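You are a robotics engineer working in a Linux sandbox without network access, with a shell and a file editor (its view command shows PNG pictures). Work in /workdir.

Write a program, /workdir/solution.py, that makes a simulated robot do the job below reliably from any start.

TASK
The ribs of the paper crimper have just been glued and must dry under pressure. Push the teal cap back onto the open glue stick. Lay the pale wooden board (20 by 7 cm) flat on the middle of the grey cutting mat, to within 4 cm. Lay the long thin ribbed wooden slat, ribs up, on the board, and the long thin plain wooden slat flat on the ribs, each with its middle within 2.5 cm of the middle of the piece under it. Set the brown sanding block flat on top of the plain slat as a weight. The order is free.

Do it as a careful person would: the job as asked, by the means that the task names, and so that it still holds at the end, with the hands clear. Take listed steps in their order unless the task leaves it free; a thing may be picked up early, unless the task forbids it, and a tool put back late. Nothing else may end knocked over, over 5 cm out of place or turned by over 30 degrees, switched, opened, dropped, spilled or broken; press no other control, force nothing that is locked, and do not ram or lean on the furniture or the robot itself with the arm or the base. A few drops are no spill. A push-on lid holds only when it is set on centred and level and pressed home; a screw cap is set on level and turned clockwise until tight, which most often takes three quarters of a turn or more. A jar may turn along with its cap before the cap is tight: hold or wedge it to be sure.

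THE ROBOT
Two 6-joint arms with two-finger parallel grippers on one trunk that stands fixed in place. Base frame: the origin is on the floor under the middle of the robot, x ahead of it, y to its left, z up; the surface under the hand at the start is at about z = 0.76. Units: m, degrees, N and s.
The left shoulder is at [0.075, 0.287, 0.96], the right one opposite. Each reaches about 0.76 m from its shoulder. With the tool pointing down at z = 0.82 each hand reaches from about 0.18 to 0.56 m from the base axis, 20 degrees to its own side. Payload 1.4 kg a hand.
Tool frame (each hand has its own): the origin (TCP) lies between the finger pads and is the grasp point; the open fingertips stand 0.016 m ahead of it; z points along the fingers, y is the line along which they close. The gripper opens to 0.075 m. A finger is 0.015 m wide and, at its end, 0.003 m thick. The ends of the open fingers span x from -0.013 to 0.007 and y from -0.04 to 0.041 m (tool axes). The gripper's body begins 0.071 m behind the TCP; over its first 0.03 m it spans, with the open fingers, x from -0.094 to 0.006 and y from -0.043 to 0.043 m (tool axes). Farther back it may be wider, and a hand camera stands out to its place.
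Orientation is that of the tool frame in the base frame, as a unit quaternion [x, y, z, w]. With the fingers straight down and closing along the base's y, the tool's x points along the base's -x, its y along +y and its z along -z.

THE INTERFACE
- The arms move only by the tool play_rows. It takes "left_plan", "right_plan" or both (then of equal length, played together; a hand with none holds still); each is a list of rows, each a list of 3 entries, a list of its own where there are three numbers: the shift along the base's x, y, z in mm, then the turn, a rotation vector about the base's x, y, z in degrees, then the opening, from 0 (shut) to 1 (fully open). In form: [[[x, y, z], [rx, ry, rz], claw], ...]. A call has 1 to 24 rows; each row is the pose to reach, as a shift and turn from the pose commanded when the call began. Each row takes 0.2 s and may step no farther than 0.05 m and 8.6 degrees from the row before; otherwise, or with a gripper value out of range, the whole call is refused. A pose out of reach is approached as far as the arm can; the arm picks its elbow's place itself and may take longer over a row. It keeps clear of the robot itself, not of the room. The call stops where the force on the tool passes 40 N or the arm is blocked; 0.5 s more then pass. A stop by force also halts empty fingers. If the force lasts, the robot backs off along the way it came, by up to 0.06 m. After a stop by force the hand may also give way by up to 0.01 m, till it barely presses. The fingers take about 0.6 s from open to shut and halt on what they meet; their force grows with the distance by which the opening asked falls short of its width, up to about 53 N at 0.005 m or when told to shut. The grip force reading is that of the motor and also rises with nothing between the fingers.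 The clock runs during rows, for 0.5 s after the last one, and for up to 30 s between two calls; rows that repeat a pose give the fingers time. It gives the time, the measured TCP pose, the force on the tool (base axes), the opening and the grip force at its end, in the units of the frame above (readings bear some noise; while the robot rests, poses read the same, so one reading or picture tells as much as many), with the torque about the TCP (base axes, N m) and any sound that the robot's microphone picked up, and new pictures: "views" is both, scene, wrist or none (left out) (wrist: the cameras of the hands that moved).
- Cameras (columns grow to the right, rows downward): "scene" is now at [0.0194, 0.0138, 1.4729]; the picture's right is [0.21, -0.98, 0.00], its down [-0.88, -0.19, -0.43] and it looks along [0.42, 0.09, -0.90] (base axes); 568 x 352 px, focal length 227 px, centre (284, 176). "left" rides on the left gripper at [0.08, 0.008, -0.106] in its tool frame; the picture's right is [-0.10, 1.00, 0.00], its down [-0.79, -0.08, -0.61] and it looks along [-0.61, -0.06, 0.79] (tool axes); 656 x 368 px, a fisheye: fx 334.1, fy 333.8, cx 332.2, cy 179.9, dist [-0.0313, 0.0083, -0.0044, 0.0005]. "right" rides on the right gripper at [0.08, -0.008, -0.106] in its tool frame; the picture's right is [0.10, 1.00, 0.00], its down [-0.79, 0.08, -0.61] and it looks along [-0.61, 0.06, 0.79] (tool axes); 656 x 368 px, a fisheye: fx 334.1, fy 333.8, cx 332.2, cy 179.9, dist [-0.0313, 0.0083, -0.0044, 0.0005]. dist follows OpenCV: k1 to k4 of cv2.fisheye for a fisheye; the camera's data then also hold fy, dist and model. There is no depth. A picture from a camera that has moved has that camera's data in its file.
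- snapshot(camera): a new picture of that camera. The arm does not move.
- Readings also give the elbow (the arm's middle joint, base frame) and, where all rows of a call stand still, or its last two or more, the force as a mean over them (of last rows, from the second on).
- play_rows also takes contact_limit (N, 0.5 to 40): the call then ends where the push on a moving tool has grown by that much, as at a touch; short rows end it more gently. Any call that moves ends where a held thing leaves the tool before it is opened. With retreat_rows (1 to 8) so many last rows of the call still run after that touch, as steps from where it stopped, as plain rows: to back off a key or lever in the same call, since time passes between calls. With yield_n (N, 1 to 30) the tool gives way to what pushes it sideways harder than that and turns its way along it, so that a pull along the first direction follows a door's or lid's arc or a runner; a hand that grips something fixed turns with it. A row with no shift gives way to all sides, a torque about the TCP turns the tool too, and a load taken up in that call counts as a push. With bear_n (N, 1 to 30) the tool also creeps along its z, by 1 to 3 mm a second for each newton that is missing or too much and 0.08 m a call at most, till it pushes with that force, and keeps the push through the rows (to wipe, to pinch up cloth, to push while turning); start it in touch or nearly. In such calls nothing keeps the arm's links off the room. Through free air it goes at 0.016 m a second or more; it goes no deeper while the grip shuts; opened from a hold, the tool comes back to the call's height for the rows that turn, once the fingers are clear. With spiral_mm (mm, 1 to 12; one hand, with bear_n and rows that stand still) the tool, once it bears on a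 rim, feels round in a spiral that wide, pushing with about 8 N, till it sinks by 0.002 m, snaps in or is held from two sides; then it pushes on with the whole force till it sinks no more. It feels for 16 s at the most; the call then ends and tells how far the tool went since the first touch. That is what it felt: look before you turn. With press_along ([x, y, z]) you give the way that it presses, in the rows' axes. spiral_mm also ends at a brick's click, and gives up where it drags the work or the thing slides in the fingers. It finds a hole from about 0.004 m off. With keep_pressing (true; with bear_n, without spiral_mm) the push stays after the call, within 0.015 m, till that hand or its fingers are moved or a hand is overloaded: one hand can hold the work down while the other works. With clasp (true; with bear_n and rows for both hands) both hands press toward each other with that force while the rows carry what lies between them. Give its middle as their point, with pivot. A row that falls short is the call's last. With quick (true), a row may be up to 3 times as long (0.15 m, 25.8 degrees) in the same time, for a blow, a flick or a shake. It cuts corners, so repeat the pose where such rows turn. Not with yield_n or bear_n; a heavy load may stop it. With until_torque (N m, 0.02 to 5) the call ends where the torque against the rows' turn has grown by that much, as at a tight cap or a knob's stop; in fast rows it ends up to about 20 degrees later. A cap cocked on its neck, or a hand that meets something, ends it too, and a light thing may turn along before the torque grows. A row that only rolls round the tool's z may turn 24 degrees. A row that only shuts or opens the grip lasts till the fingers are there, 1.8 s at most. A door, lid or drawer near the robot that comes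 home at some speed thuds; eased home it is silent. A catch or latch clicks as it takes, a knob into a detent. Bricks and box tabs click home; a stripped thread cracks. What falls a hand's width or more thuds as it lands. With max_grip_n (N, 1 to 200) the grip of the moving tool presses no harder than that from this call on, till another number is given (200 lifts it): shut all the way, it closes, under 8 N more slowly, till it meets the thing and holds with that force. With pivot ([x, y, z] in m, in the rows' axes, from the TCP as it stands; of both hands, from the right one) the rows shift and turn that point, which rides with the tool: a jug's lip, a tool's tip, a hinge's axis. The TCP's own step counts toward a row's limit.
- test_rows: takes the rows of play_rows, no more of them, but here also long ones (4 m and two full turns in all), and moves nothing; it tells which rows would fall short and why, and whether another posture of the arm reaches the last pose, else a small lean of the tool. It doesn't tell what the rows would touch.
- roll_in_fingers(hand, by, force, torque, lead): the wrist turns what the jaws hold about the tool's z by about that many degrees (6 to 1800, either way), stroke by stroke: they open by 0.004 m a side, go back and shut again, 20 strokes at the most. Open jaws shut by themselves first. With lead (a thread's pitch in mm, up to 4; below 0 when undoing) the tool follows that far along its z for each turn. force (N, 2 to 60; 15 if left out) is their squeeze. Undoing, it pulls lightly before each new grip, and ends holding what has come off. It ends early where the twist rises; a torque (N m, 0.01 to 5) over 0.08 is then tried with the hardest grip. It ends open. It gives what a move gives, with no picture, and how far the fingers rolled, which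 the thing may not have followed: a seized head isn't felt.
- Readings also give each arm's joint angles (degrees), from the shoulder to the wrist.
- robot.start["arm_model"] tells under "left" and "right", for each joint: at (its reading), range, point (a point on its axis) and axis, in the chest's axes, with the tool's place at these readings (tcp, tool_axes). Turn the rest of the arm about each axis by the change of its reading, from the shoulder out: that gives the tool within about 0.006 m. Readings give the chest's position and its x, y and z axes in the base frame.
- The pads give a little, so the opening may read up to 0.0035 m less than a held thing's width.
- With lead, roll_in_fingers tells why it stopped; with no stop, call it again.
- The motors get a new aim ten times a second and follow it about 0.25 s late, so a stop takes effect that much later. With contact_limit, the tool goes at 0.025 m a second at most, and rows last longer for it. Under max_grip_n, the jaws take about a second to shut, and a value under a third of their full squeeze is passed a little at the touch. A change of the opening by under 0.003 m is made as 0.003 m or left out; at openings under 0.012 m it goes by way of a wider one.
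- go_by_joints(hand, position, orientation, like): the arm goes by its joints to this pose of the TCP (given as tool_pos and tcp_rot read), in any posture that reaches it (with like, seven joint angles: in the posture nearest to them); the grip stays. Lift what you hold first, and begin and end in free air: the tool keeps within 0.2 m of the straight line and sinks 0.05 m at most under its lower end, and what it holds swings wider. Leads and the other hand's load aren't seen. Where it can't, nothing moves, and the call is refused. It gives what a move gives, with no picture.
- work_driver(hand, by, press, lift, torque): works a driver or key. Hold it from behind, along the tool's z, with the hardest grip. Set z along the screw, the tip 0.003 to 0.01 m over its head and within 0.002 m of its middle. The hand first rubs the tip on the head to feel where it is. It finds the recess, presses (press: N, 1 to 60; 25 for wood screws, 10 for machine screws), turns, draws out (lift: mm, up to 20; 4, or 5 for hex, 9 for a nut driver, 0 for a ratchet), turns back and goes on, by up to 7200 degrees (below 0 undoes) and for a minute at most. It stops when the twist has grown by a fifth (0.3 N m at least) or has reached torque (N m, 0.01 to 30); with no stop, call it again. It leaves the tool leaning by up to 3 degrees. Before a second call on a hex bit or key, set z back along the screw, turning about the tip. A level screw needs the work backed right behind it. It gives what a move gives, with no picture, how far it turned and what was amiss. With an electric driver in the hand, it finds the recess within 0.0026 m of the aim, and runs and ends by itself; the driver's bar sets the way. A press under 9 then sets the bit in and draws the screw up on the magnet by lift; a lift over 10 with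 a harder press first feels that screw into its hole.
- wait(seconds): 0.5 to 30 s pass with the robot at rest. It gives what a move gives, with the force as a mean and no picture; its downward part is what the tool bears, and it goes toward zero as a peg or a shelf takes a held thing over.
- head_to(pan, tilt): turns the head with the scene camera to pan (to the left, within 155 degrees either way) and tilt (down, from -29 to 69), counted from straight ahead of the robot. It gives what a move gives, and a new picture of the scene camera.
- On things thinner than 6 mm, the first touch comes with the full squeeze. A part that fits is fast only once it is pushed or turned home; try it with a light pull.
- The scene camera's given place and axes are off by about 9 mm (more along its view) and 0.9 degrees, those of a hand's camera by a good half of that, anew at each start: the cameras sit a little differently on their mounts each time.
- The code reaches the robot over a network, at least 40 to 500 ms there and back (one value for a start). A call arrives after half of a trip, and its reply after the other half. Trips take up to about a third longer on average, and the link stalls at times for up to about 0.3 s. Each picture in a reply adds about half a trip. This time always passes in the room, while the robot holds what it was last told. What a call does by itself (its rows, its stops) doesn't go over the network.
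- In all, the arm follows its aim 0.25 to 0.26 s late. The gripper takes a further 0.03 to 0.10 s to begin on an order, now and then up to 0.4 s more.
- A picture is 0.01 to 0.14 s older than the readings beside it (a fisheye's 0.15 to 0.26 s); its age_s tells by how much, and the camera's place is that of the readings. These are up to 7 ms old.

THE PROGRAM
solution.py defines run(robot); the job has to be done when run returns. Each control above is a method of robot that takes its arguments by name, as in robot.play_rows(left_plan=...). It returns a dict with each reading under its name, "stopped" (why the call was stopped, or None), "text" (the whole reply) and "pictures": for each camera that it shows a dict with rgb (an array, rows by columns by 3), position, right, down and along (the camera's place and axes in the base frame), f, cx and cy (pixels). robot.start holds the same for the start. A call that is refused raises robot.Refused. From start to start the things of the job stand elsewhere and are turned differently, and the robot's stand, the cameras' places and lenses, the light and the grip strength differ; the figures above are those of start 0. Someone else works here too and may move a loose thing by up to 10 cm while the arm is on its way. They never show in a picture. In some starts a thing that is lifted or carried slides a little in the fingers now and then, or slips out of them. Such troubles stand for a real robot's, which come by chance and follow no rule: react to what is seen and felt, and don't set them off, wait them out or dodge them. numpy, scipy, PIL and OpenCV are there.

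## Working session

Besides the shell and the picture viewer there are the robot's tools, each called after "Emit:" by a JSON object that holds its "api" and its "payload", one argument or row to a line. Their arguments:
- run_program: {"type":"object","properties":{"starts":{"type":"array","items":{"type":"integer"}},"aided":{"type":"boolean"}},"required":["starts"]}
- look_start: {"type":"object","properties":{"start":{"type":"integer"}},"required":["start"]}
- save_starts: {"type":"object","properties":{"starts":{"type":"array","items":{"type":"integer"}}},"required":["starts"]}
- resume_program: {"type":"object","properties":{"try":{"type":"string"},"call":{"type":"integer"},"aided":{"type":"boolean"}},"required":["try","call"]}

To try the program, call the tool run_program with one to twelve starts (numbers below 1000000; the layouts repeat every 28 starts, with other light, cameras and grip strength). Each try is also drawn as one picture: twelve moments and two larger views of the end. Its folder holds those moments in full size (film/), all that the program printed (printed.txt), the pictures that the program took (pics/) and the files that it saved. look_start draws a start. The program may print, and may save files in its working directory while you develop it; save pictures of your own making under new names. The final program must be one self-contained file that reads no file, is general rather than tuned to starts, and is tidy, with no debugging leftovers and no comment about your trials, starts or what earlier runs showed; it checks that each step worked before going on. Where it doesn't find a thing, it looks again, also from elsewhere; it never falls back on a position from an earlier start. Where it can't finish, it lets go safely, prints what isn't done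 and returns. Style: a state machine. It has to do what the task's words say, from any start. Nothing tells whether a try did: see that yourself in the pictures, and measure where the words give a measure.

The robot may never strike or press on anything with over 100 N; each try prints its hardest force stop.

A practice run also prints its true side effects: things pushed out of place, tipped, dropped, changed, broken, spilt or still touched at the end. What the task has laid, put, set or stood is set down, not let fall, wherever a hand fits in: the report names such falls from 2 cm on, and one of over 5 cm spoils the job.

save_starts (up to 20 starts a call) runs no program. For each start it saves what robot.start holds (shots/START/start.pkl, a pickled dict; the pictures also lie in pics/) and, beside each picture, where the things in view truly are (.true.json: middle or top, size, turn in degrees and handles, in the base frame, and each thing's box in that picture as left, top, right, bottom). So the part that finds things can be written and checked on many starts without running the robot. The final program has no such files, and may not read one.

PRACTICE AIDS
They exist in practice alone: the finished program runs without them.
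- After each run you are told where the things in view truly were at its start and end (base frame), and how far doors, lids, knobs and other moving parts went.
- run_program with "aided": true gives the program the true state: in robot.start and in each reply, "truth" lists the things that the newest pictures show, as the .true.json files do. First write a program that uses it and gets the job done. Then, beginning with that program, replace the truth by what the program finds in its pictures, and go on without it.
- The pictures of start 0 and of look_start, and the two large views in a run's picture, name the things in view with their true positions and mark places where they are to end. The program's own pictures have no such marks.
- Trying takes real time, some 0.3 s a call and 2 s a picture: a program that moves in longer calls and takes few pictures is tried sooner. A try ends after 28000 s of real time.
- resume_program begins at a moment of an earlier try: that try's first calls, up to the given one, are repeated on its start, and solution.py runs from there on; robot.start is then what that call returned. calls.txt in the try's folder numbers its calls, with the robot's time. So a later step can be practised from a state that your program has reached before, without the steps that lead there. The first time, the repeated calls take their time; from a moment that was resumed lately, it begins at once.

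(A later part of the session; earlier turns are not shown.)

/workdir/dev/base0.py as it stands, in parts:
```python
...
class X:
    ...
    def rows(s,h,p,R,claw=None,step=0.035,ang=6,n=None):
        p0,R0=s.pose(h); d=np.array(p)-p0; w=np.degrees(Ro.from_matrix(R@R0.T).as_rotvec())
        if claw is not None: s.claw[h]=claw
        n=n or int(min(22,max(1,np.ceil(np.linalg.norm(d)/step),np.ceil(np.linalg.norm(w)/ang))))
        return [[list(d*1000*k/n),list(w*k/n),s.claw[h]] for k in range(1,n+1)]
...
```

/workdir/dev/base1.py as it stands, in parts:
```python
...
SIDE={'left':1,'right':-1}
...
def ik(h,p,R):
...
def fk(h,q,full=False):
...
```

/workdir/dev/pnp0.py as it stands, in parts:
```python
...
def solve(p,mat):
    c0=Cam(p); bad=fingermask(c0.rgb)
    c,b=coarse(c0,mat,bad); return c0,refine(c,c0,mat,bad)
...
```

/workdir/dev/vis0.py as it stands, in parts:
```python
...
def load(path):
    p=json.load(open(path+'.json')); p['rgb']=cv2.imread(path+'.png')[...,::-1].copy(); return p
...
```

```bash
mkdir -p /workdir/src; cd /workdir/src; cat > a_geometry.py <<'E'
import copy
import itertools
from dataclasses import dataclass

import cv2
import numpy as np
from scipy.spatial.transform import Rotation

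X, Y, Z = np.eye(3)

# ---------------------------------------------------------------- geometry

def turn(axis, degrees):
    """Rotation matrix about a unit axis."""
    x, y, z = axis
    c, s = np.cos(np.radians(degrees)), np.sin(np.radians(degrees))
    k = 1 - c
    return np.array([[c + x * x * k, x * y * k - z * s, x * z * k + y * s],
                     [y * x * k + z * s, c + y * y * k, y * z * k - x * s],
                     [z * x * k - y * s, z * y * k + x * s, c + z * z * k]])


def from_rotvec(degrees):
    angle = np.linalg.norm(degrees)
    return turn(np.asarray(degrees) / angle, angle) if angle > 0 else np.eye(3)


def to_rotvec(matrix):
    return np.degrees(Rotation.from_matrix(matrix).as_rotvec())


def heading(degrees):
    """Level unit vector."""
    return np.array([np.cos(np.radians(degrees)), np.sin(np.radians(degrees)), 0.0])


def bearing(vector):
    return np.degrees(np.arctan2(vector[1], vector[0]))


def wrap(degrees, period=360):
    return (degrees + period / 2) % period - period / 2


def unit(vectors):
    return vectors / (np.linalg.norm(vectors, axis=-1, keepdims=True) + 1e-12)


def tool_axes(yaw, tilt, lean=0.0):
    """Fingers down, tipped by `tilt` toward the heading `yaw`, closing across that heading."""
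    return turn(Z, yaw) @ turn(X, lean) @ turn(Y, -tilt) @ np.diag([-1.0, 1.0, -1.0])


@dataclass
class Pose:
    p: np.ndarray
    R: np.ndarray

    def __matmul__(self, other):
        return Pose(self.p + self.R @ other.p, self.R @ other.R)

    def inverse(self):
        return Pose(-self.R.T @ self.p, self.R.T)

    def apply(self, points):
        return np.asarray(points) @ self.R.T + self.p

    def shifted(self, shift):
        return Pose(self.p + shift, self.R)

    def nudged(self, step):
        """Moved by a shift (m) and a rotation vector (degrees) in the parent's axes."""
        return Pose(self.p + step[:3], from_rotvec(step[3:6]) @ self.R)

    def minus(self, other):
        return np.r_[self.p - other.p, to_rotvec(self.R @ other.R.T)]

    @property
    def yaw(self):
        return bearing(self.R[:, 0])


def level_pose(x, y, z, yaw):
    return Pose(np.array([x, y, z], float), turn(Z, yaw))


def jacobian(function, x, steps):
    value = function(x)
    columns = [(function(x + e) - value) / h for e, h in zip(np.diag(steps), steps)]
    return value, np.stack(columns, -1)


POSE_STEPS = np.array([1e-5] * 3 + [1e-3] * 3)

E
cat > b_camera.py <<'E'
# ---------------------------------------------------------------- pictures

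class View:
    """One picture with its lens and its camera's pose."""

    def __init__(self, picture):
        axes = np.array([picture["right"], picture["down"], picture["along"]]).T
        self.pose = Pose(np.array(picture["position"], float), Rotation.from_matrix(axes).as_matrix())
        self.focal = np.array([picture["f"], picture.get("fy", picture["f"])], float)
        self.centre = np.array([picture["cx"], picture["cy"]], float) - 0.5
        self.fisheye = picture.get("dist")
        self.rgb = cv2.GaussianBlur(np.asarray(picture["rgb"], np.float32), (0, 0), 0.6)
        red, green, blue = cv2.split(self.rgb)
        self.light = (red + green + blue) / 3
        self.yellow = (red + green - 2 * blue) / (red + green + 20)
        self.hidden = np.zeros(self.light.shape, np.float32)

    def _distort(self, angle):
        k, square = self.fisheye, angle * angle
        return 1 + square * (k[0] + square * (k[1] + square * (k[2] + square * k[3])))

    def project(self, points, pose=None):
        pose = pose or self.pose
        local = (np.asarray(points) - pose.p) @ pose.R
        if self.fisheye is None:
            return local[..., :2] / np.maximum(local[..., 2:], 1e-3) * self.focal + self.centre
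        radius = np.hypot(local[..., 0], local[..., 1]) + 1e-12
        angle = np.minimum(np.arctan2(radius, local[..., 2]), 1.6)
        return local[..., :2] * (angle * self._distort(angle) / radius)[..., None] * self.focal + self.centre

    def rays(self, pixels):
        flat = (np.asarray(pixels, float) - self.centre) / self.focal
        if self.fisheye is None:
            return unit(np.concatenate([flat, np.ones_like(flat[..., :1])], -1)) @ self.pose.R.T
        radius = np.linalg.norm(flat, axis=-1, keepdims=True) + 1e-12
        angle = radius
        for _ in range(5):
            angle = radius / self._distort(angle)
        return np.concatenate([flat * np.sin(angle) / radius, np.cos(angle)], -1) @ self.pose.R.T

    def at_height(self, pixels, z):
        """Where the pixels' rays meet a level plane."""
        rays = self.rays(pixels)
        return self.pose.p + rays * ((z - self.pose.p[2]) / np.minimum(rays[..., 2:], -1e-3))

    def sample(self, image, pixels, outside=0.0):
        shape = pixels.shape[:-1]
        count = int(np.prod(shape))
        grid = np.zeros((max(1, -(-count // 1024)) * 1024, 2), np.float32)
        grid[:count] = pixels.reshape(-1, 2)
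        values = cv2.remap(image, grid.reshape(-1, 1024, 2), None, cv2.INTER_LINEAR,
                           borderMode=cv2.BORDER_CONSTANT, borderValue=(outside,) * 4)
        return values.reshape((-1,) + image.shape[2:])[:count].reshape(shape + image.shape[2:])

    def shows(self, pixels):
        return self.sample(self.hidden, pixels, outside=1.0) < 0.01

    def hide(self, outline, margin):
        """Marks the convex hull of these pixels as covered."""
        hull = cv2.convexHull(np.clip(outline, -3000, 3000).round().astype(np.int32))
        cv2.fillConvexPoly(self.hidden, hull, 1.0)
        cv2.polylines(self.hidden, [hull], True, 1.0, 2 * margin)


def plane_grid(frame, half_x, half_y, step):
    """Points of a frame's xy plane; columns run along its x, rows along its y."""
    xs, ys = (step * np.arange(-round(half / step), round(half / step) + 1) for half in (half_x, half_y))
    x, y = np.meshgrid(xs, ys)
    return frame.apply(np.stack([x, y, np.zeros_like(x)], -1))


def image_normals(view, points, tangents, outward, pose=None):
    """Pixels of points on an edge, its normals in the picture, and pixels per mm along them."""
    pixels = view.project(points, pose)
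    along = unit(view.project(points + 1e-3 * tangents, pose) - pixels)
    normals = np.stack([-along[:, 1], along[:, 0]], 1)
    scale = ((view.project(points + 1e-3 * outward, pose) - pixels) * normals).sum(1)
    return pixels, normals * np.where(scale < 0, -1, 1)[:, None], abs(scale)


class Profiles:
    """Short scan lines across expected edges."""

    STEP = 0.5
    SPAN = 4

    def __init__(self, view, pixels, normals, radius):
        self.view, self.pixels, self.normals = view, pixels, normals
        offsets = np.arange(-radius - self.SPAN * self.STEP, radius + (self.SPAN + 0.5) * self.STEP, self.STEP)
        self.offsets = offsets[self.SPAN:-self.SPAN]
        line = pixels[:, None] + offsets[:, None] * normals[:, None]
        sideways = np.stack([-normals[:, 1], normals[:, 0]], 1)[:, None]
        self.grid = np.stack([line + k * sideways for k in (-1.5, 0, 1.5)])
        shown = view.shows(line)
        self.shown = self.at(shown, -4) & self.at(shown, 0) & self.at(shown, 4)

    def read(self, image):
        return self.view.sample(image, self.grid).mean(0)

    def at(self, values, shift):
        return values[:, self.SPAN + shift:values.shape[1] - self.SPAN + shift]

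    def rise(self, values):
        return (self.at(values, 4) + self.at(values, 2) - self.at(values, -2) - self.at(values, -4)) / 2

    def dip(self, values):
        return np.minimum(self.at(values, 4), self.at(values, -4)) - self.at(values, 0)

    def peaks(self, response):
        """The best peak on each line; a response of 1 is the least that counts."""
        response = np.where(self.shown, response, 0)
        best = np.clip(response.argmax(1), 1, response.shape[1] - 2)
        before, top, after = (response[np.arange(len(best)), best + k] for k in (-1, 0, 1))
        found = (top > 1) & (top >= np.maximum(before, after)) & (np.minimum(before, after) > 0)
        fine = np.clip((before - after) / (2 * np.minimum(before - 2 * top + after, -1e-6)), -0.5, 0.5)
        return found, self.pixels + self.normals * (self.offsets[best] + self.STEP * fine)[:, None]


@dataclass
class Fit:
    x: np.ndarray
    information: np.ndarray
    agreeing: int
    expected: int

    @property
    def share(self):
        return self.agreeing / max(self.expected, 1)


def fit_edges(match, x, prior, steps, radii, noise=1.5):
    """Robust least squares on edges.

    match(x, radius) gives a function from x to the misses of the matched edge points in pixels,
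    their weights, and how many points should have been matched. `prior` is the information
    matrix that holds x near zero.
    """
    fit = Fit(x, np.zeros_like(prior), 0, 0)
    for radius in radii:
        misses, weights, expected = match(x, radius)
        if len(weights) < 4:
            return Fit(x, np.zeros_like(prior), 0, expected)
        miss, slope = jacobian(misses, x, steps)
        for cut in np.maximum(radius * np.array([1.5, 1.0, 0.7, 0.5]), 1.2):
            weight = weights * np.clip(1 - (miss / cut) ** 2, 0, 1) ** 2 / noise ** 2
            information = slope.T @ (slope * weight[:, None])
            step = -np.linalg.solve(information + prior, slope.T @ (weight * miss) + prior @ x)
            x, miss = x + step, miss + slope @ step
        fit = Fit(x, information, int((abs(miss) < 1.0).sum()), expected)
    return fit


E
cat > c_mat.py <<'E'
# ---------------------------------------------------------------- the mat as a landmark

INCH = 0.0254
MAT_HALF = np.array([0.161, 0.237])
MAT_TOP = 0.762
TABLE_TOP = 0.760
SQUARE_EDGE, MAT_EDGE, GRID_LINE = range(3)


def mat_marks():
    """Points, normals (toward the lighter or yellower side) and kinds of the mat's edges and lines."""
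    marks = []
    frames = [((k * INCH, k * INCH), (-1) ** k, SQUARE_EDGE) for k in (1, 2, 3, 4)] + [(MAT_HALF, 1, MAT_EDGE)]
    for across, along, i in ((X, Y, 0), (Y, X, 1)):
        for (half, polarity, kind), side in itertools.product(frames, (1, -1)):
            for s in np.arange(0.004 - half[1 - i], half[1 - i] - 0.003, 0.005):
                marks.append((side * half[i] * across + s * along, side * polarity * across, kind))
        lines, cells = ((5, 8), (8, 5))[i]
        for line, cell in itertools.product(range(-lines, lines + 1), np.arange(-cells, cells) + 0.5):
            if max(abs(line), abs(cell)) > 4:
                marks += [(INCH * (line * across + (cell + s) * along), across, GRID_LINE) for s in (-0.2, 0.2)]
    return tuple(np.array(column) for column in zip(*marks))


MARK_POINTS, MARK_NORMALS, MARK_KINDS = mat_marks()


def mat_evidence(view):
    """Per pixel: looks like the mat's ground, like its dark print, like the table."""
    shown = view.hidden < 0.5
    bright = cv2.dilate(view.light * shown, np.ones((41, 41), np.uint8))
    relative = view.light / (cv2.GaussianBlur(bright, (0, 0), 12) + 1)
    classes = [(view.yellow < 0.3) & (relative > 0.72),
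               (view.yellow < 0.08) & (relative < 0.62) & (relative > 0.2),
               view.yellow > 0.42]
    return (np.stack(classes, -1) & shown[..., None]).astype(np.float32)


def search_mat(view, guess, reach, yaws, scales, step=0.004):
    """Coarse search round a guess; gives the pose at which the mat appears, and its apparent scale."""
    radius = np.hypot(*MAT_HALF) if max(abs(yaw) for yaw in yaws) > 15 else MAT_HALF + 0.025
    half = np.broadcast_to(radius, 2)
    ground = plane_grid(guess, *(half + reach), step)
    evidence = view.sample(mat_evidence(view), view.project(ground))
    best = (-np.inf,)
    for yaw, scale in itertools.product(yaws, scales):
        local = abs(plane_grid(level_pose(0, 0, 0, -yaw), *half, step)[..., :2]) / scale
        ring = local.max(-1) // INCH
        dark, inside = (ring == 1) | (ring == 3), (local < MAT_HALF).all(-1)
        rim = (local < MAT_HALF + 0.025).all(-1) & ~inside
        template = np.stack([np.select([dark, ring < 4, inside, rim], [-2, 1, 0.3, -0.5]),
                             np.select([dark, inside], [2, -2]),
                             np.select([inside, rim], [-0.3, 0.5])], -1).astype(np.float32)
        _, score, _, (column, row) = cv2.minMaxLoc(cv2.matchTemplate(evidence, template, cv2.TM_CCORR))
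        if score > best[0]:
            middle = ground[row + template.shape[0] // 2, column + template.shape[1] // 2]
            best = (score, Pose(middle, guess.R @ turn(Z, yaw)), scale)
    return best[1:]


def register(view, mat, covariance, search):
    """Fits the camera's pose to the mat; the fit's x is the step from view.pose."""
    points, outward = mat.apply(MARK_POINTS), MARK_NORMALS @ mat.R.T
    tangents = np.cross(outward, Z)
    start = np.zeros(6)
    if search:
        apparent, scale = search_mat(view, mat, 0.08, (-6, -3, 0, 3, 6), (0.9, 0.95, 1, 1.05, 1.1))
        relative = apparent.inverse() @ view.pose
        start = (mat @ Pose(relative.p / scale, relative.R)).minus(view.pose)

    def match(x, radius):
        pixels, normals, scale = image_normals(view, points, tangents, outward, view.pose.nudged(x))
        spacing = scale * INCH * 1000
        usable = view.shows(pixels) & np.where(MARK_KINDS == GRID_LINE, (spacing > 12) & (radius <= 3), spacing > 4)
        if not usable.any():
            return None, [], 0
        kinds, normals = MARK_KINDS[usable, None], normals[usable]
        scan = Profiles(view, pixels[usable], normals, radius)
        light, yellow = scan.read(view.light), scan.read(view.yellow)
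        level = np.percentile(light, 90, axis=1, keepdims=True) + 10
        grey = [scan.at(yellow, k) < 0.33 for k in (-4, 0, 4)]
        response = np.select([kinds == SQUARE_EDGE, kinds == MAT_EDGE],
                             [scan.rise(light) / level / 0.15 * (grey[0] & grey[2]), scan.rise(yellow) / 0.12 * grey[0]],
                             scan.dip(light) / level / 0.015 * grey[1])
        found, edges = scan.peaks(response * (abs(scan.offsets) < np.maximum(0.85 * spacing[usable, None], 2)))
        matched = points[usable][found]

        def misses(y):
            return ((view.project(matched, view.pose.nudged(y)) - edges[found]) * normals[found]).sum(1)

        return misses, np.array([1.0, 0.3, 0.7])[kinds[found, 0]], int((kinds != GRID_LINE).sum())

    radii = (12, 8, 5, 3, 2) if search else (6, 3, 2)
    return fit_edges(match, start, np.linalg.inv(covariance), POSE_STEPS, radii)


E
cat > d_arm.py <<'E'
# ---------------------------------------------------------------- arms and hands

UPPER_ARM, FOREARM, WRIST, HAND, CRANK, SHOULDER = 0.264, np.array([0.245, 0.0, 0.06]), 0.074, 0.1663, 0.044, 0.02
MOVING_JOINTS = [0, 1, 3, 4, 5, 6]
JOINT_LAG = np.array([0.2, 0.62, 0.5, 0.55, 0.35, 0.4])
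FULL_OPENING = 0.075
# Outline of a finger as its hand's camera sees it: x, distance outside the pad, z.
FINGER_OUTLINE = np.array([[8.3, 23.5, -57.5], [7.6, 6.1, -14.2], [7.1, 1.7, 12.9],
                           [5.0, 0, 15.7], [-6.4, 0, 16.1], [-36.1, 0, -23.0]]) / 1000
FINGER_ROOT = np.array([[9, 0, -70], [9, 30, -70], [-72, 0, -70], [-72, 30, -70]]) / 1000
FINGERTIP = np.array([0.0, 0.0, 0.014])


def on_finger(points, side, opening):
    return (points + [0, opening / 2, 0]) * [1, side, 1]


class Arm:
    """An arm's kinematics, with the errors of its readings learnt from pictures of the mat.

    The learnt state: joint offsets (6), give under weight (6), shift of the base (3), turn of
    the camera about the fingertips (3), and a small pose error (6) that only holds nearby.
    """

    SPREAD = np.r_[1.5, 2.5, 2.5, 3.5, 2, 3, 1e-3, 1, 1.5, 2, 2, 1e-3, [0.015] * 3, [0.25] * 3, [6e-4] * 3, [0.1] * 3]
    USUAL = np.r_[np.zeros(6), 0, 1.8, 1.0, 2.0, 2.0, 0, np.zeros(12)]
    NEARBY = slice(18, 24)

    def __init__(self, name, start):
        model = start["arm_model"][name]
        self.name, self.side = name, 1 if name == "left" else -1
        self.base = np.array(start["chest position"]) + [*model["point"][0][:2], model["point"][1][2]]
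        self.limits = np.array(model["range"])[MOVING_JOINTS]
        self.state, self.covariance = self.USUAL.copy(), np.diag(self.SPREAD ** 2)
        self.joints = None
        self.read(start)
        self.aim, self.claw = self.joints.copy(), self.opening / FULL_OPENING
        self.mount = self.forward(self.joints).inverse() @ View(start["pictures"][name]).pose
        self.mount_information = np.diag(1 / np.array([0.005] * 3 + [0.35] * 3) ** 2)
        self.finger_fits = 0
        self.calibrated = False

    def read(self, reply):
        rotation = Rotation.from_quat(reply[f"{self.name}_tcp_rot"]).as_matrix()
        joints = self.inverse(Pose(np.array(reply[f"{self.name}_tool_pos"]), rotation))[0]
        told = np.array(reply[f"{self.name}_joint angles"])[MOVING_JOINTS]
        if abs(joints - told).max() > 1:
            joints = told
        if self.joints is not None:
            self._forget(np.exp(-np.linalg.norm(joints - self.joints) / 25))
        self.joints = joints
        self.opening = reply[f"{self.name}_opening"]
        self.force = np.array(reply[f"{self.name}_wrist_force"])

    def _forget(self, kept):
        factor = np.ones(len(self.state))
        factor[self.NEARBY] = kept
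        self.state = self.state * factor
        self.covariance = self.covariance * np.outer(factor, factor) + np.diag((1 - factor ** 2) * self.SPREAD ** 2)

    def chain(self, joints):
        """The tool's pose, and a point on each joint's axis with that axis."""
        side = self.side
        steps = [(np.zeros(3), -side * Z, joints[0]), (SHOULDER * X, Y, joints[1]), (UPPER_ARM * Z, Y, joints[2] - 90),
                 (FOREARM, Y, joints[3]), (WRIST * X, side * Z, joints[4] - 90), (np.zeros(3), -side * X, joints[5])]
        p, R, points, axes = self.base, np.eye(3), [], []
        for link, axis, angle in steps:
            p = p + R @ link
            points.append(p)
            axes.append(R @ axis)
            R = R @ turn(axis, angle)
        return Pose(p + R @ [HAND, 0, -CRANK], R @ turn(Y, 90)), np.array(points), np.array(axes)

    def forward(self, joints):
        return self.chain(joints)[0]

    def inverse(self, pose):
        """Joint angles for a pose, and the distance that the two long links have to span."""
        wrist = pose.p - HAND * pose.R[:, 2] - CRANK * pose.R[:, 0] - self.base
        swing = bearing(wrist)
        R = turn(Z, -swing) @ pose.R
        pitch = 90 - np.degrees(np.arctan2(R[0, 2], -R[2, 2]))
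        yaw = np.degrees(np.arcsin(np.clip(R[1, 2], -1, 1)))
        R = turn(Z, -yaw) @ turn(Y, -pitch) @ R
        roll = np.degrees(np.arctan2(R[1, 0], -R[2, 0]))
        out = np.hypot(*wrist[:2]) - SHOULDER - WRIST * np.cos(np.radians(pitch))
        up = wrist[2] + WRIST * np.sin(np.radians(pitch))
        span, forearm = np.hypot(out, up), np.hypot(FOREARM[0], FOREARM[2])
        bend = np.arccos(np.clip((span ** 2 - UPPER_ARM ** 2 - forearm ** 2) / (2 * UPPER_ARM * forearm), -1, 1))
        shoulder = np.degrees(np.arctan2(out, up) - np.arctan2(forearm * np.sin(bend), UPPER_ARM + forearm * np.cos(bend)))
        elbow = np.degrees(bend + np.arctan2(FOREARM[2], FOREARM[0]))
        return np.array([-self.side * swing, shoulder, elbow, pitch + 90 - shoulder - elbow,
                         90 + self.side * yaw, -self.side * roll]), span

    def _joint_errors(self, joints, state):
        tool, points, axes = self.chain(joints)
        arm = tool.apply([-0.04, 0, -0.1]) - points
        return state[:6] + state[6:12] * (arm[:, 0] * axes[:, 1] - arm[:, 1] * axes[:, 0])

    def true_pose(self, joints, state=None):
        state = self.state if state is None else state
        tool = self.forward(joints + self._joint_errors(joints, state))
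        return tool.shifted(state[12:15]).nudged(state[self.NEARBY])

    @property
    def pose(self):
        return self.true_pose(self.joints)

    def joints_for(self, pose, margin=3.0, elbow=24.0):
        """Joint readings that put the tool truly at this pose; None if it is out of reach."""
        joints, span = self.inverse(pose.nudged(-self.state[self.NEARBY]).shifted(-self.state[12:15]))
        if span > UPPER_ARM + np.hypot(FOREARM[0], FOREARM[2]):
            return None
        joints = joints - self._joint_errors(joints - self.state[:6], self.state)
        inside = (joints > self.limits[:, 0] + margin).all() and (joints < self.limits[:, 1] - margin).all()
        return joints if inside and joints[2] > elbow else None

    def camera_in_tool(self, state=None):
        twist = from_rotvec((self.state if state is None else state)[15:18])
        return Pose(FINGERTIP - twist @ FINGERTIP, twist) @ self.mount

    def camera_pose(self, state=None):
        return self.true_pose(self.joints, state) @ self.camera_in_tool(state)

    def fit_fingers(self, view):
        """Finds where the camera sits on the hand from the outline of the empty fingers."""
        points, tangents, outward = [], [], []
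        for side in (1, -1):
            corners = on_finger(FINGER_OUTLINE, side, self.opening)
            for a, b, count in zip(corners, corners[1:], (10, 12, 3, 6, 14)):
                points += [a + (b - a) * (k + 0.5) / count for k in range(count)]
                tangents += [unit(b - a)] * count
                outward += [side * unit(np.cross(a - self.mount.p, a - b))] * count
        points, tangents, outward = np.array(points), np.array(tangents), np.array(outward)
        start = np.zeros(6)
        if not self.finger_fits:
            dark = np.clip((85 - view.light) / 35, 0, 1)
            normals = image_normals(view, points, tangents, outward, self.mount)[1]
            for step, count, gap in ((0.002, 8, 4.0), (0.0007, 3, 2.0)):
                shifts = start[:3] + step * np.array(list(itertools.product(range(-count, count + 1), repeat=3)))
                pixels = view.project(points - shifts[:, None], self.mount)
                score = view.sample(dark, pixels - gap * normals) - view.sample(dark, pixels + gap * normals)
                start[:3] = shifts[score.sum(1).argmax()]

        def match(x, radius):
            pixels, normals, _ = image_normals(view, points, tangents, outward, self.mount.nudged(x))
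            scan = Profiles(view, pixels, normals, radius)
            light = scan.read(view.light)
            found, edges = scan.peaks(scan.rise(light) / 40 * (scan.at(light, -4) < 85))
            return (lambda y: ((view.project(points[found], self.mount.nudged(y)) - edges[found]) * normals[found]).sum(1),
                    np.ones(found.sum()), len(points))

        fit = fit_edges(match, start, self.mount_information, POSE_STEPS, (4, 3, 2), noise=1.0)
        if fit.share > 0.5:
            self.mount = self.mount.nudged(fit.x)
            self.mount_information = self.mount_information + fit.information
            self.finger_fits += 1
        return fit

    def hide_hand(self, view):
        camera = self.camera_in_tool()
        for side in (1, -1):
            for part in (FINGER_OUTLINE[1:], np.r_[FINGER_OUTLINE[[0, 1, 5]], FINGER_ROOT]):
                view.hide(view.project(on_finger(part, side, self.opening), camera), 2)
        body = [(x, y, z) for x in (-0.094, 0.006) for y in (-0.06, 0.06) for z in (-0.06, -0.1)]
        view.hide(view.project(body, camera), 2)

    def learn(self, view, mat):
        """Sets the view's pose from the readings and the mat, and improves the arm's model by it."""
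        for search in (False, True) if self.calibrated else (True,):
            view.pose = expected = self.camera_pose()
            steps = self.SPREAD * 1e-2
            slope = jacobian(lambda state: self.camera_pose(state).minus(expected), self.state, steps)[1]
            covariance = slope @ self.covariance @ slope.T + np.diag(np.array([2e-4] * 3 + [0.04] * 3) ** 2)
            fit = register(view, mat, covariance, search)
            if fit.agreeing >= (60 if search else 25) and fit.share > 0.3:
                precision = np.linalg.inv(covariance)
                gain = self.covariance @ slope.T @ precision
                self.state = self.state + gain @ fit.x
                self.covariance = self.covariance - gain @ (covariance - np.linalg.inv(precision + fit.information)) @ gain.T
                view.pose = expected.nudged(fit.x)
                self.calibrated = True
                break
        return fit


E
cd ..; cat > dev/t_cal.py <<'E'
import sys,pickle,json,time
exec(''.join(open(f'/workdir/src/{n}.py').read() for n in ['a_geometry','b_camera','c_mat','d_arm']))
np.set_printoptions(precision=2,suppress=True,linewidth=200)
def truemat(s):
    for t in json.load(open(f'/workdir/shots/{s%28}/pics/000_scene.true.json'))['things']:
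        if 'top' in t and t['name']=='cutting mat': return level_pose(*t['top'],t['yaw'])
if __name__=='__main__':
  for s in (9,21,7):
    L=pickle.load(open(f'/workdir/runs/004_start{s}/log.pkl','rb')); mat=truemat(s)
    for h in ('left','right'):
        a=Arm(h,L[0][1]); out=[]; tz=[]; ff=[]
        for tag,r,c in L:
            a.read(r)
            if h in r['pictures']:
                v=View(r['pictures'][h]); t=time.time()
                if a.finger_fits<5: f=a.fit_fingers(v); ff.append((round(f.share,2),(a.mount.p*1e3).round(1).tolist()))
                a.hide_hand(v); p0=a.pose; f=a.learn(v,mat); d=a.pose.minus(p0)
                out.append('%.1f/%.2f'%(np.linalg.norm(d[:3])*1e3,np.linalg.norm(d[3:]))+('' if f.share>.5 else '(%d/%d)'%(f.agreeing,f.expected)))
                if tag=='down' and a.force[2]>3.2: tz.append(min(a.pose.apply(on_finger(FINGER_OUTLINE,sd,a.opening))[:,2].min() for sd in (1,-1))*1e3-760)
        print(s,h,' '.join(out)); print('    fingers',ff[0],ff[-1],'touch z',np.array(tz),'state',a.state[:12],a.state[12:15]*1e3,a.state[15:18],'t %.2f'%(time.time()-t))
  bad=[]
  for s in range(28):
    r=pickle.load(open(f'/workdir/shots/{s}/start.pkl','rb'))
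    for h in ('left','right'):
        a=Arm(h,r); v=View(r['pictures'][h]); f=a.fit_fingers(v); a.hide_hand(v); g=a.learn(v,truemat(s)); bad.append((round(f.share,2),round(g.share,2)))
  print(sorted(bad)[:6],sorted(b[1] for b in bad)[:6])
  cv2.imwrite('/tmp/m.png',(v.rgb*(1-.0*v.hidden[...,None])+v.hidden[...,None]*[80,0,0])[...,::-1])
E
python3 dev/t_cal.py
```

```text
9 left 15.4/3.41 6.1/0.60 3.0/0.63 2.5/0.39 2.2/0.25 3.6/0.56 1.0/0.21 1.2/0.03 1.1/0.11 3.0/0.12 2.0/0.18 2.8/0.28 2.6/0.30 1.0/0.04 3.8/0.29 0.6/0.06 1.0/0.18 4.3/0.49 0.8/0.10 0.6/0.08 0.5/0.10 2.0/0.13 0.6/0.08 0.6/0.08 0.4/0.05
    fingers (0.0, [78.6, 8.0, -107.2]) (0.0, [78.6, 8.0, -107.2]) touch z [8.52 8.18 9.55 9.43] state [-0.57 -0.54 -1.28 -1.43 -1.   -2.41  0.    0.83  3.41  9.18 12.38  0.  ] [-14.21   0.63   6.02] [-0.01 -0.28 -0.11] t 0.15
9 right 1.2/2.19 6.1/0.56 2.0/0.21 2.4/0.07 3.7/0.33 4.7/0.42 1.1/0.14 2.8/0.14 2.2/0.25 1.9/0.12 5.3/0.78 2.9/0.28 2.2/0.11 2.2/0.18 2.0/0.17 1.6/0.15 0.7/0.10 2.2/0.36 0.8/0.11 0.4/0.06 0.3/0.02 1.7/0.23 0.4/0.07 0.3/0.04 0.2/0.01
    fingers (0.08, [79.0, -7.2, -107.1]) (0.0, [79.0, -7.2, -107.1]) touch z [-3.42 -3.43] state [-0.09 -0.63 -0.38  0.24 -0.07 -0.14  0.    0.71 -0.56  0.14  1.87  0.  ] [-0.28 -2.52 -8.09] [0.3  0.31 1.65] t 0.12
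21 left 9.9/6.20 3.0/0.22 1.6/0.16 5.0/0.33 2.0/0.23 0.9/0.10 2.7/0.47 2.6/0.06 3.2/0.23 0.6/0.12 2.1/0.16 1.2/0.02 2.3/0.08 1.1/0.17 1.4/0.08 1.8/0.13 1.0/0.18 5.7/0.36 0.8/0.12 0.8/0.09 0.6/0.10 1.6/0.07 0.5/0.07 0.2/0.04 0.3/0.04
    fingers (0.0, [80.5, 7.3, -107.1]) (0.0, [80.5, 7.3, -107.1]) touch z [1.96 0.68 0.62] state [ 0.02 -0.76  0.49 -4.67 -0.82  3.15  0.    1.55 -0.44 -1.28 -2.15 -0.  ] [-12.82   5.34   4.41] [ 0.16 -0.1   0.3 ] t 0.09
21 right 13.9/2.45 5.5/0.31 2.4/0.30 1.2/0.07 1.8/0.29 5.3/0.51 2.1/0.29 7.5/0.32 3.1/0.20 2.6/0.37 3.3/0.26 1.8/0.07 2.2/0.08 4.5/0.20 1.7/0.29 1.6/0.27 1.5/0.17 4.0/0.26 1.3/0.10 0.9/0.04 0.5/0.04 1.4/0.13 0.4/0.06 0.6/0.05 0.3/0.04
    fingers (0.09, [80.1, -8.1, -107.5]) (0.0, [80.1, -8.1, -107.5]) touch z [1.43 0.68] state [-0.03 -0.34  3.02 -5.78  0.1   1.48  0.    0.62  5.05  6.67  4.49 -0.  ] [-5.33  7.32 19.16] [-0.44  0.01 -2.04] t 0.12
7 left 14.6/2.01 2.6/0.15 8.3/0.63 5.6/0.65 2.7/0.22 4.5/0.36 1.2/0.23 2.6/0.44 7.0/0.58 1.5/0.21 1.2/0.18 1.7/0.17 1.9/0.24 3.1/0.22 0.4/0.33 4.4/0.29 2.4/0.16 7.3/0.29 1.8/0.16 0.5/0.07 0.7/0.04 3.9/0.12 0.9/0.06 0.1/0.07 0.5/0.03
    fingers (0.0, [79.3, 8.7, -107.1]) (0.0, [79.3, 8.7, -107.1]) touch z [8.31 7.26 9.06 8.41] state [-0.61 -1.3  -1.31  1.77 -1.16 -1.3   0.    1.84  4.61  9.34 12.78  0.  ] [-1.27 -2.14  1.63] [0.13 0.21 1.09] t 0.09
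7 right 11.3/7.76 10.1/0.40 5.9/1.34 4.3/0.03 7.0/0.26 4.3/0.34 3.5/0.23 4.0/0.40 2.7/0.11 1.6/0.18 1.6/0.08 3.4/0.28 4.0/0.46 2.1/0.14 1.7/0.06 3.0/0.31 1.4/0.06 1.4/0.15 0.9/0.10 0.5/0.07 0.4/0.03
    fingers (0.0, [79.5, -7.3, -107.2]) (0.0, [79.5, -7.3, -107.2]) touch z [-0.7] state [ -0.37  -0.36  -0.35  -3.19  -1.58   4.57   0.     0.59  -1.83   2.3  -10.74  -0.  ] [-10.93  -0.25  -4.53] [ 0.03 -0.78 -0.03] t 0.08
[(0.0, 0.69), (0.0, 0.71), (0.0, 0.82), (0.0, 0.83), (0.0, 0.84), (0.0, 0.85)] [0.69, 0.71, 0.82, 0.83, 0.84, 0.85][ WARN:0@59.256] global loadsave.cpp:1063 imwrite_ Unsupported depth image for selected encoder is fallbacked to CV_8U.
```

```bash
cd /workdir; sed -i 's/np.cross(a - self.mount.p, a - b)/np.cross(a - self.mount.p, b - a)/' src/d_arm.py; python3 dev/t_cal.py 2>/dev/null
```

```text
9 left 6.7/3.31 2.2/0.49 1.3/0.39 0.8/0.22 2.2/0.29 1.4/0.31 0.6/0.13 1.3/0.04 1.1/0.14 1.3/0.19 1.3/0.14 0.9/0.16 1.4/0.23 0.5/0.03 0.9/0.18 0.6/0.06 1.1/0.16 0.8/0.09 0.4/0.03 0.6/0.04 0.4/0.09 0.5/0.10 0.2/0.03 0.3/0.06 0.4/0.05
    fingers (0.81, [81.1, 8.2, -116.1]) (0.7, [81.2, 7.9, -116.3]) touch z [1.89 1.54 1.75 1.53] state [-0.32 -1.13  0.19 -1.83 -1.1  -2.04  0.    1.58  1.4   3.67  4.27  0.  ] [-6.98  0.74  0.15] [ 0.15 -0.09  0.01] t 0.04
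9 right 5.7/2.71 4.5/0.27 1.5/0.36 2.4/0.26 2.6/0.16 1.9/0.18 1.1/0.26 1.9/0.11 0.7/0.14 1.5/0.14 2.2/0.27 2.0/0.25 0.9/0.15 0.8/0.08 1.2/0.16 1.1/0.13 0.5/0.08 1.9/0.38 0.3/0.12 0.1/0.07 0.3/0.03 1.6/0.26 0.3/0.08 0.2/0.05 0.2/0.02
    fingers (0.87, [77.4, -11.6, -103.2]) (0.94, [77.2, -11.7, -103.3]) touch z [0.64 1.01] state [ 0.04  0.08  0.01 -1.26 -0.01  1.91  0.    0.09  1.48  1.15  5.87  0.  ] [-3.81 -3.11  3.27] [-0.17 -0.01  0.04] t 0.05
21 left 8.6/6.18 4.6/0.25 1.1/0.19 0.7/0.18 1.8/0.12 1.1/0.09 1.7/0.23 0.8/0.14 0.6/0.12 1.0/0.10 1.5/0.16 0.3/0.05 0.7/0.11 1.3/0.13 1.4/0.17 1.8/0.19 1.7/0.22 0.6/0.10 0.6/0.07 0.2/0.03 0.7/0.10 1.5/0.16 0.4/0.04 0.5/0.04 0.2/0.03
    fingers (0.87, [74.4, 5.0, -103.7]) (0.67, [74.3, 4.6, -103.7]) touch z [1.54 1.64 1.65] state [-0.01 -1.34  0.14 -4.29 -0.72  2.2   0.    1.62  0.67  2.03  6.99 -0.  ] [-18.06   4.71   1.71] [ 0.24  0.08 -0.46] t 0.04
21 right 6.0/2.40 0.6/0.11 2.1/0.54 1.1/0.12 1.3/0.50 1.2/0.22 0.9/0.07 1.1/0.25 0.9/0.17 2.5/0.40 0.4/0.10 1.2/0.13 0.2/0.01 0.9/0.10 2.7/0.27 0.9/0.12 1.3/0.13 1.5/0.24 0.6/0.09 0.2/0.04 0.2/0.05 1.1/0.13 0.4/0.05 0.3/0.04 0.2/0.03
    fingers (0.74, [79.1, 0.5, -107.3]) (0.84, [78.9, 0.6, -107.4]) touch z [1.13 0.98] state [-0.02 -0.69  0.53 -2.16 -0.02 -0.48  0.    0.72  2.02  2.83  5.82 -0.  ] [-5.11 -0.05  3.2 ] [ 0.07 -0.11 -0.07] t 0.03
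7 left 5.5/1.83 2.2/0.15 3.4/0.50 4.9/0.13 0.7/0.13 0.8/0.19 0.7/0.16 1.2/0.27 1.7/0.37 0.7/0.19 0.8/0.17 0.7/0.07 0.8/0.14 1.5/0.11 1.3/0.22 1.2/0.10 1.4/0.12 0.6/0.10 0.7/0.04 0.3/0.05 0.4/0.04 1.0/0.10 0.3/0.03 0.2/0.02 0.4/0.06
    fingers (0.89, [82.6, 5.0, -116.1]) (0.87, [82.5, 5.3, -116.2]) touch z [2.09 1.22 2.   1.29] state [-0.56 -1.02  0.47  0.78 -1.28 -2.35  0.    1.82  1.52  3.56  2.79 -0.  ] [ 5.14 -0.73  0.5 ] [ 0.1  -0.1  -0.17] t 0.04
7 right 8.8/7.53 3.6/0.27 2.8/0.31 1.4/0.22 4.0/0.15 0.2/0.05 0.6/0.09 2.0/0.25 0.9/0.06 0.7/0.16 0.3/0.12 0.4/0.09 0.5/0.18 0.6/0.07 0.7/0.11 0.8/0.05 1.0/0.07 1.4/0.23 0.5/0.08 0.3/0.03 0.3/0.03
    fingers (0.68, [71.1, -6.9, -99.4]) (0.9, [71.4, -7.2, -99.5]) touch z [1.02] state [-0.7  -1.04 -0.82 -3.83 -1.8   4.28  0.    1.65  1.67  2.88  4.81 -0.  ] [-19.76  -4.04  -1.04] [-0.02  0.03 -0.09] t 0.06
[(0.4, 0.91), (0.5, 0.89), (0.6, 0.9), (0.64, 0.88), (0.68, 0.96), (0.68, 0.98)] [0.7, 0.71, 0.75, 0.83, 0.87, 0.88]
```

```bash
cd /workdir/dev; cat > an5.py <<'E'
from base1 import *
for s in (9,21,7):
  L=pickle.load(open(f'../runs/004_start{s}/log.pkl','rb'))
  for h in SIDE:
    E=[];T=[]
    for tag,r,cmd in L:
        qc=ik(h,*cmd[h])[0]; q=ik(h,np.array(r[h+'_tool_pos']),Ro.from_quat(r[h+'_tcp_rot']).as_matrix())[0]
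        p,R,P,A=fk(h,q,True); F=np.array(r[h+'_wrist_force']); M=np.array(r[h+'_moment'])
        E.append(qc-q); T.append([-(np.cross(p-P[j],F)+M)@A[j] for j in range(6)])
    E=np.array(E);T=np.array(T);o=[]
    for j in range(6):
        A=np.c_[np.ones(len(E)),E[:,j]]; x=np.linalg.lstsq(A,T[:,j],rcond=None)[0]
        o.append('%5.2f %+.2fNm/deg ±%.2f°'%(x[0],x[1],(T[:,j]-A@x).std()/abs(x[1])))
    print(s,h[0],' | '.join(o))
E
python3 an5.py
```

```text
9 l  0.02 -0.06Nm/deg ±3.18° |  0.28 +0.70Nm/deg ±0.71° | -0.10 +1.13Nm/deg ±0.43° |  0.13 +0.24Nm/deg ±1.88° | -0.01 -0.01Nm/deg ±16.98° |  0.01 -0.07Nm/deg ±0.99°
9 r  0.01 +0.17Nm/deg ±1.18° |  0.09 +0.58Nm/deg ±1.10° |  0.33 +0.43Nm/deg ±1.82° |  0.06 +0.11Nm/deg ±5.85° |  0.01 +0.14Nm/deg ±0.67° |  0.02 +0.08Nm/deg ±0.87°
21 l -0.02 +0.06Nm/deg ±3.63° | -0.07 +0.71Nm/deg ±0.81° |  0.38 +0.85Nm/deg ±0.69° |  0.13 +0.10Nm/deg ±5.13° | -0.03 -0.08Nm/deg ±1.41° |  0.01 +0.13Nm/deg ±0.61°
21 r -0.06 +0.01Nm/deg ±32.62° |  0.13 +0.40Nm/deg ±1.32° |  0.25 +0.47Nm/deg ±1.68° |  0.01 +0.41Nm/deg ±1.67° |  0.04 -0.06Nm/deg ±1.44° | -0.01 -0.02Nm/deg ±5.87°
7 l  0.06 +0.39Nm/deg ±0.59° | -0.04 +0.85Nm/deg ±0.76° |  0.01 +1.13Nm/deg ±0.55° | -0.00 +0.05Nm/deg ±11.30° | -0.02 -0.09Nm/deg ±1.10° |  0.02 +0.12Nm/deg ±0.59°
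7 r  0.02 -0.13Nm/deg ±1.37° |  0.14 +0.32Nm/deg ±1.47° |  0.51 +0.66Nm/deg ±1.02° |  0.22 +0.19Nm/deg ±2.66° |  0.02 +0.07Nm/deg ±1.26° | -0.02 +0.05Nm/deg ±1.10°
```

```bash
cd /workdir; sed -i 's/USUAL = np.r_\[np.zeros(6), 0, 1.8, 1.0, 2.0, 2.0, 0, np.zeros(12)\]/USUAL = np.r_[np.zeros(6), 0, 1.4, 1.5, 3.0, 5.0, 0, np.zeros(12)]/' src/d_arm.py
cat > dev/rig0.py <<'E'
import pickle,time
np.set_printoptions(precision=3,suppress=True,linewidth=200)
class Rig:
    def __init__(s,robot):
        s.robot=robot; s.arms={n:Arm(n,robot.start) for n in('left','right')}; s.log=[('start',robot.start)]; s.T={}; s.last=robot.start; s.out=open('out.txt','w'); s.truth(robot.start)
        t=s.T['cutting mat']; s.mat=level_pose(*t['centre'][:2],MAT_TOP,t['yaw'])
        for a in s.arms.values(): s.see(a,robot.start,True)
    def say(s,*a): print(*a,file=s.out,flush=True)
    def truth(s,r): s.T.update({t['name']:t for t in r.get('truth',[]) if 'centre' in t and 'size' in t})
    def obj(s,n): t=s.T[n]; return level_pose(*t['centre'],t['yaw'])
    def see(s,a,r,fingers=False):
        v=View(r['pictures'][a.name])
        if fingers: a.fit_fingers(v)
        a.hide_hand(v); f=a.learn(v,s.mat); return v
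    def look(s,a,tag='',fingers=False):
        r=s.robot.snapshot(camera=a.name); s.truth(r); p0=a.pose; v=s.see(a,r,fingers); s.log.append((tag,dict(s.last,**r),v.pose.p,v.pose.R,a.pose.p,a.pose.R))
        s.say('  look',tag,len(s.log)-1,'jump',a.pose.minus(p0)*[1e3,1e3,1e3,1,1,1]); return v
    def play(s,a,aims,claw=None,**kw):
        if claw is not None: a.claw=claw
        while len(aims):
            part,aims=aims[:24],aims[24:]; p0=a.forward(a.aim); rows=[]
            for q in part:
                d=a.forward(q).minus(p0); rows.append([(d[:3]*1e3).tolist(),d[3:].tolist(),a.claw])
            r=s.robot.play_rows(**{a.name+'_plan':rows},views='none',**kw); s.last=r; s.truth(r)
            for b in s.arms.values(): b.read(r)
            a.aim=part[-1]
            odd=[l for l in r['text'].split('\n') if not any(k in l for k in('time_s','tool_pos','tcp_rot','wrist_force','moment','opening:','grasp_force','joint angles','elbow:','chest','head pan','joints allow','truth'))]
            if odd: s.say('   TEXT',odd)
            if r['stopped'] or 'out of reach' in r['text']: a.aim=a.joints.copy(); break
        return r
    def follow(s,a,path,claw=None,hold=1,lag=1.,**kw):
        aims=[]; off=a.aim-a.joints; prev=a.joints
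        for q in path:
            off=np.clip(off+(q-prev)*6,-JOINT_LAG*lag,JOINT_LAG*lag); prev=q; aims.append(q+off)
        return s.play(a,aims+[aims[-1]]*hold,claw,**kw)
    def move(s,a,pose,step=.035,**kw):
        q0=a.joints; q1=a.joints_for(pose); assert q1 is not None
        for n in range(2,90):
            u=np.arange(n+1)/n; u=u-np.sin(2*np.pi*u)/(2*np.pi)*.6; Q=[q0+(q1-q0)*k for k in u]; P=[a.forward(q) for q in Q]
            D=np.array([b.minus(c) for b,c in zip(P,P[1:])])
            if np.linalg.norm(D[:,:3],axis=1).max()<step and np.linalg.norm(D[:,3:],axis=1).max()<6.5: break
        return s.follow(a,Q[1:],**kw)
    def line(s,a,pose,step=.012,**kw):
        p0=a.pose; d=pose.minus(p0); n=int(max(1,np.ceil(np.linalg.norm(d[:3])/step),np.ceil(np.linalg.norm(d[3:])/4)))
        Q=[a.joints_for(p0.nudged(d*k/n),1,18) for k in range(1,n+1)]; assert all(q is not None for q in Q)
        return s.follow(a,Q,**kw)
    def settle(s,a,pose,tol=.0007):
        last=np.zeros(6)
        for k in range(6):
            d=pose.minus(a.pose); s.say('    settle',k,d*[1e3,1e3,1e3,1,1,1])
            if np.linalg.norm(d[:3])<tol and np.linalg.norm(d[3:])<.6 or k==5: break
            q=a.joints_for(pose,1,18); miss=q-a.joints; dr=np.sign(miss)*(abs(miss)>.06)
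            aim=np.where(dr==0,a.aim,np.where(dr==last,a.aim+miss,q+.8*JOINT_LAG*dr)); last=dr
            s.play(a,[(a.aim+aim)/2,aim,aim])
    def grip(s,a,w,**kw):
        r=s.play(a,[a.aim]*3,w/.075,**kw); s.say('  grip',w,'->',a.opening,r[a.name+'_grasp_force']); return r
    def state(s,a,tag,target=None):
        s.say(tag,a.pose.p,'' if target is None else a.pose.minus(target)*[1e3,1e3,1e3,1,1,1],'F',a.force,'op',a.opening,'t',s.last['time_s'])
    def tr(s,*ns):
        for n in ns: t=s.T[n]; s.say('    TRUE',n,t['centre'],t['yaw'],t['tilt'],t['foot_top_z'])
    def save(s): pickle.dump(s.log,open('log.pkl','wb'))
PARK={'left':Pose(np.array([0.22,0.44,1.0]),tool_axes(30,10)),'right':Pose(np.array([0.25,-0.34,1.02]),tool_axes(-5,10))}
E
cat > dev/e3.py <<'E'
def run(robot):
    g=Rig(robot); L,R=g.arms['left'],g.arms['right']
    try:
        g.move(L,PARK['left']); a=R
        cap=g.obj('glue stick cap').p; st=g.obj('glue stick').p
        az=bearing(st-a.base); az0=bearing(cap-a.base); tilt=12
        grasp=Pose(cap*[1,1,0]+[0,0,.762+.009+.016],tool_axes(az0,tilt))
        g.move(a,grasp.shifted(.09*Z-.04*heading(az0))); g.look(a,'capfar',True)
        g.move(a,grasp.shifted(.04*Z),claw=.6); g.look(a,'capnear',True); g.settle(a,grasp.shifted(.04*Z))
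        g.line(a,grasp); g.state(a,'at cap',grasp); g.look(a,'around'); g.settle(a,grasp)
        g.grip(a,0,max_grip_n=25); g.look(a,'held'); g.tr('glue stick cap')
        held=a.pose.inverse()@level_pose(*g.obj('glue stick cap').p,az0)
        g.line(a,grasp.shifted(.105*Z),step=.02); g.look(a,'lifted'); g.tr('glue stick cap'); g.say((a.pose@held).p)
        st=g.obj('glue stick').p
        over=level_pose(st[0],st[1],.851+.012+.008,az)@held.inverse()
        g.move(a,over.shifted(.015*Z)); g.look(a,'over0'); g.line(a,over,step=.005); g.settle(a,over); g.look(a,'over'); g.settle(a,over); g.tr('glue stick cap','glue stick')
        for k in range(1,10):
            t=over.shifted(-.005*k*Z); q=a.joints_for(t)
            if k==1: g.line(a,t,step=.003)
            else: g.play(a,[a.aim+(q-q0)*u for u in(.5,1,1)])
            q0=q; g.look(a,'down%d'%k); g.state(a,'down',t); g.tr('glue stick cap','glue stick')
            if a.force[2]>12: break
        for k in range(k+1,k+5):
            t=over.shifted(-.005*k*Z); q=a.joints_for(t); g.play(a,[a.aim+(q-q0)*u for u in(.5,1,1)]); q0=q
            g.look(a,'press%d'%k); g.state(a,'press',t); g.tr('glue stick cap','glue stick')
        here=a.pose; g.play(a,[a.aim+(a.joints-a.aim)*u for u in (.3,.6,1,1)]); g.state(a,'relaxed',here)
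        g.line(a,a.pose.shifted(.015*Z),step=.005); g.look(a,'pull'); g.tr('glue stick cap','glue stick')
        g.line(a,a.pose.shifted([-.10,-.02,0]),step=.01); g.look(a,'moved'); g.tr('glue stick cap','glue stick')
        g.line(a,a.pose.shifted(-.017*Z),step=.004); g.grip(a,.05); g.line(a,a.pose.shifted(.05*Z)); g.look(a,'end');g.tr('glue stick cap','glue stick')
    finally: g.save()
E
cat src/[a-d]_*.py dev/rig0.py dev/e3.py > solution.py
```

```text
(no output)
```

Emit:
{"api": "run_program", "payload": {
  "starts": [1],
  "aided": true
}}

```text
start 1: the program ran to its end; ended at 66 s after 60 calls; force stops 0; side effects: none; picture: runs/005_start1/film.png
truly, at the start (base frame, m): glue stick middle [0.392, 0.072, 0.806], turned -90.0 degrees; scrap board middle [0.482, -0.166, 0.768], turned 35.0 degrees; cutting mat top [0.517, 0.019, 0.762], turned -45.0 degrees; three-rib crimper slat middle [0.731, -0.16, 0.762], turned 45.0 degrees; spare slat middle [0.385, 0.142, 0.762], turned 45.0 degrees; sanding block middle [0.598, 0.078, 0.777], turned 16.0 degrees; glue stick cap middle [0.332, -0.021, 0.774], turned -45.0 degrees; cutting mat middle [0.517, 0.019, 0.761], turned -45.0 degrees
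truly, at the end (base frame, m): glue stick middle [0.394, 0.075, 0.806], turned -90.0 degrees; scrap board middle [0.482, -0.166, 0.768], turned 35.0 degrees; cutting mat top [0.517, 0.019, 0.762], turned -45.0 degrees; three-rib crimper slat middle [0.731, -0.16, 0.762], turned 45.0 degrees; spare slat middle [0.385, 0.142, 0.762], turned 45.0 degrees; sanding block middle [0.598, 0.078, 0.777], turned 16.0 degrees; glue stick cap middle [0.292, 0.053, 0.775], turned -43.0 degrees; cutting mat middle [0.517, 0.019, 0.761], turned -45.0 degrees
```

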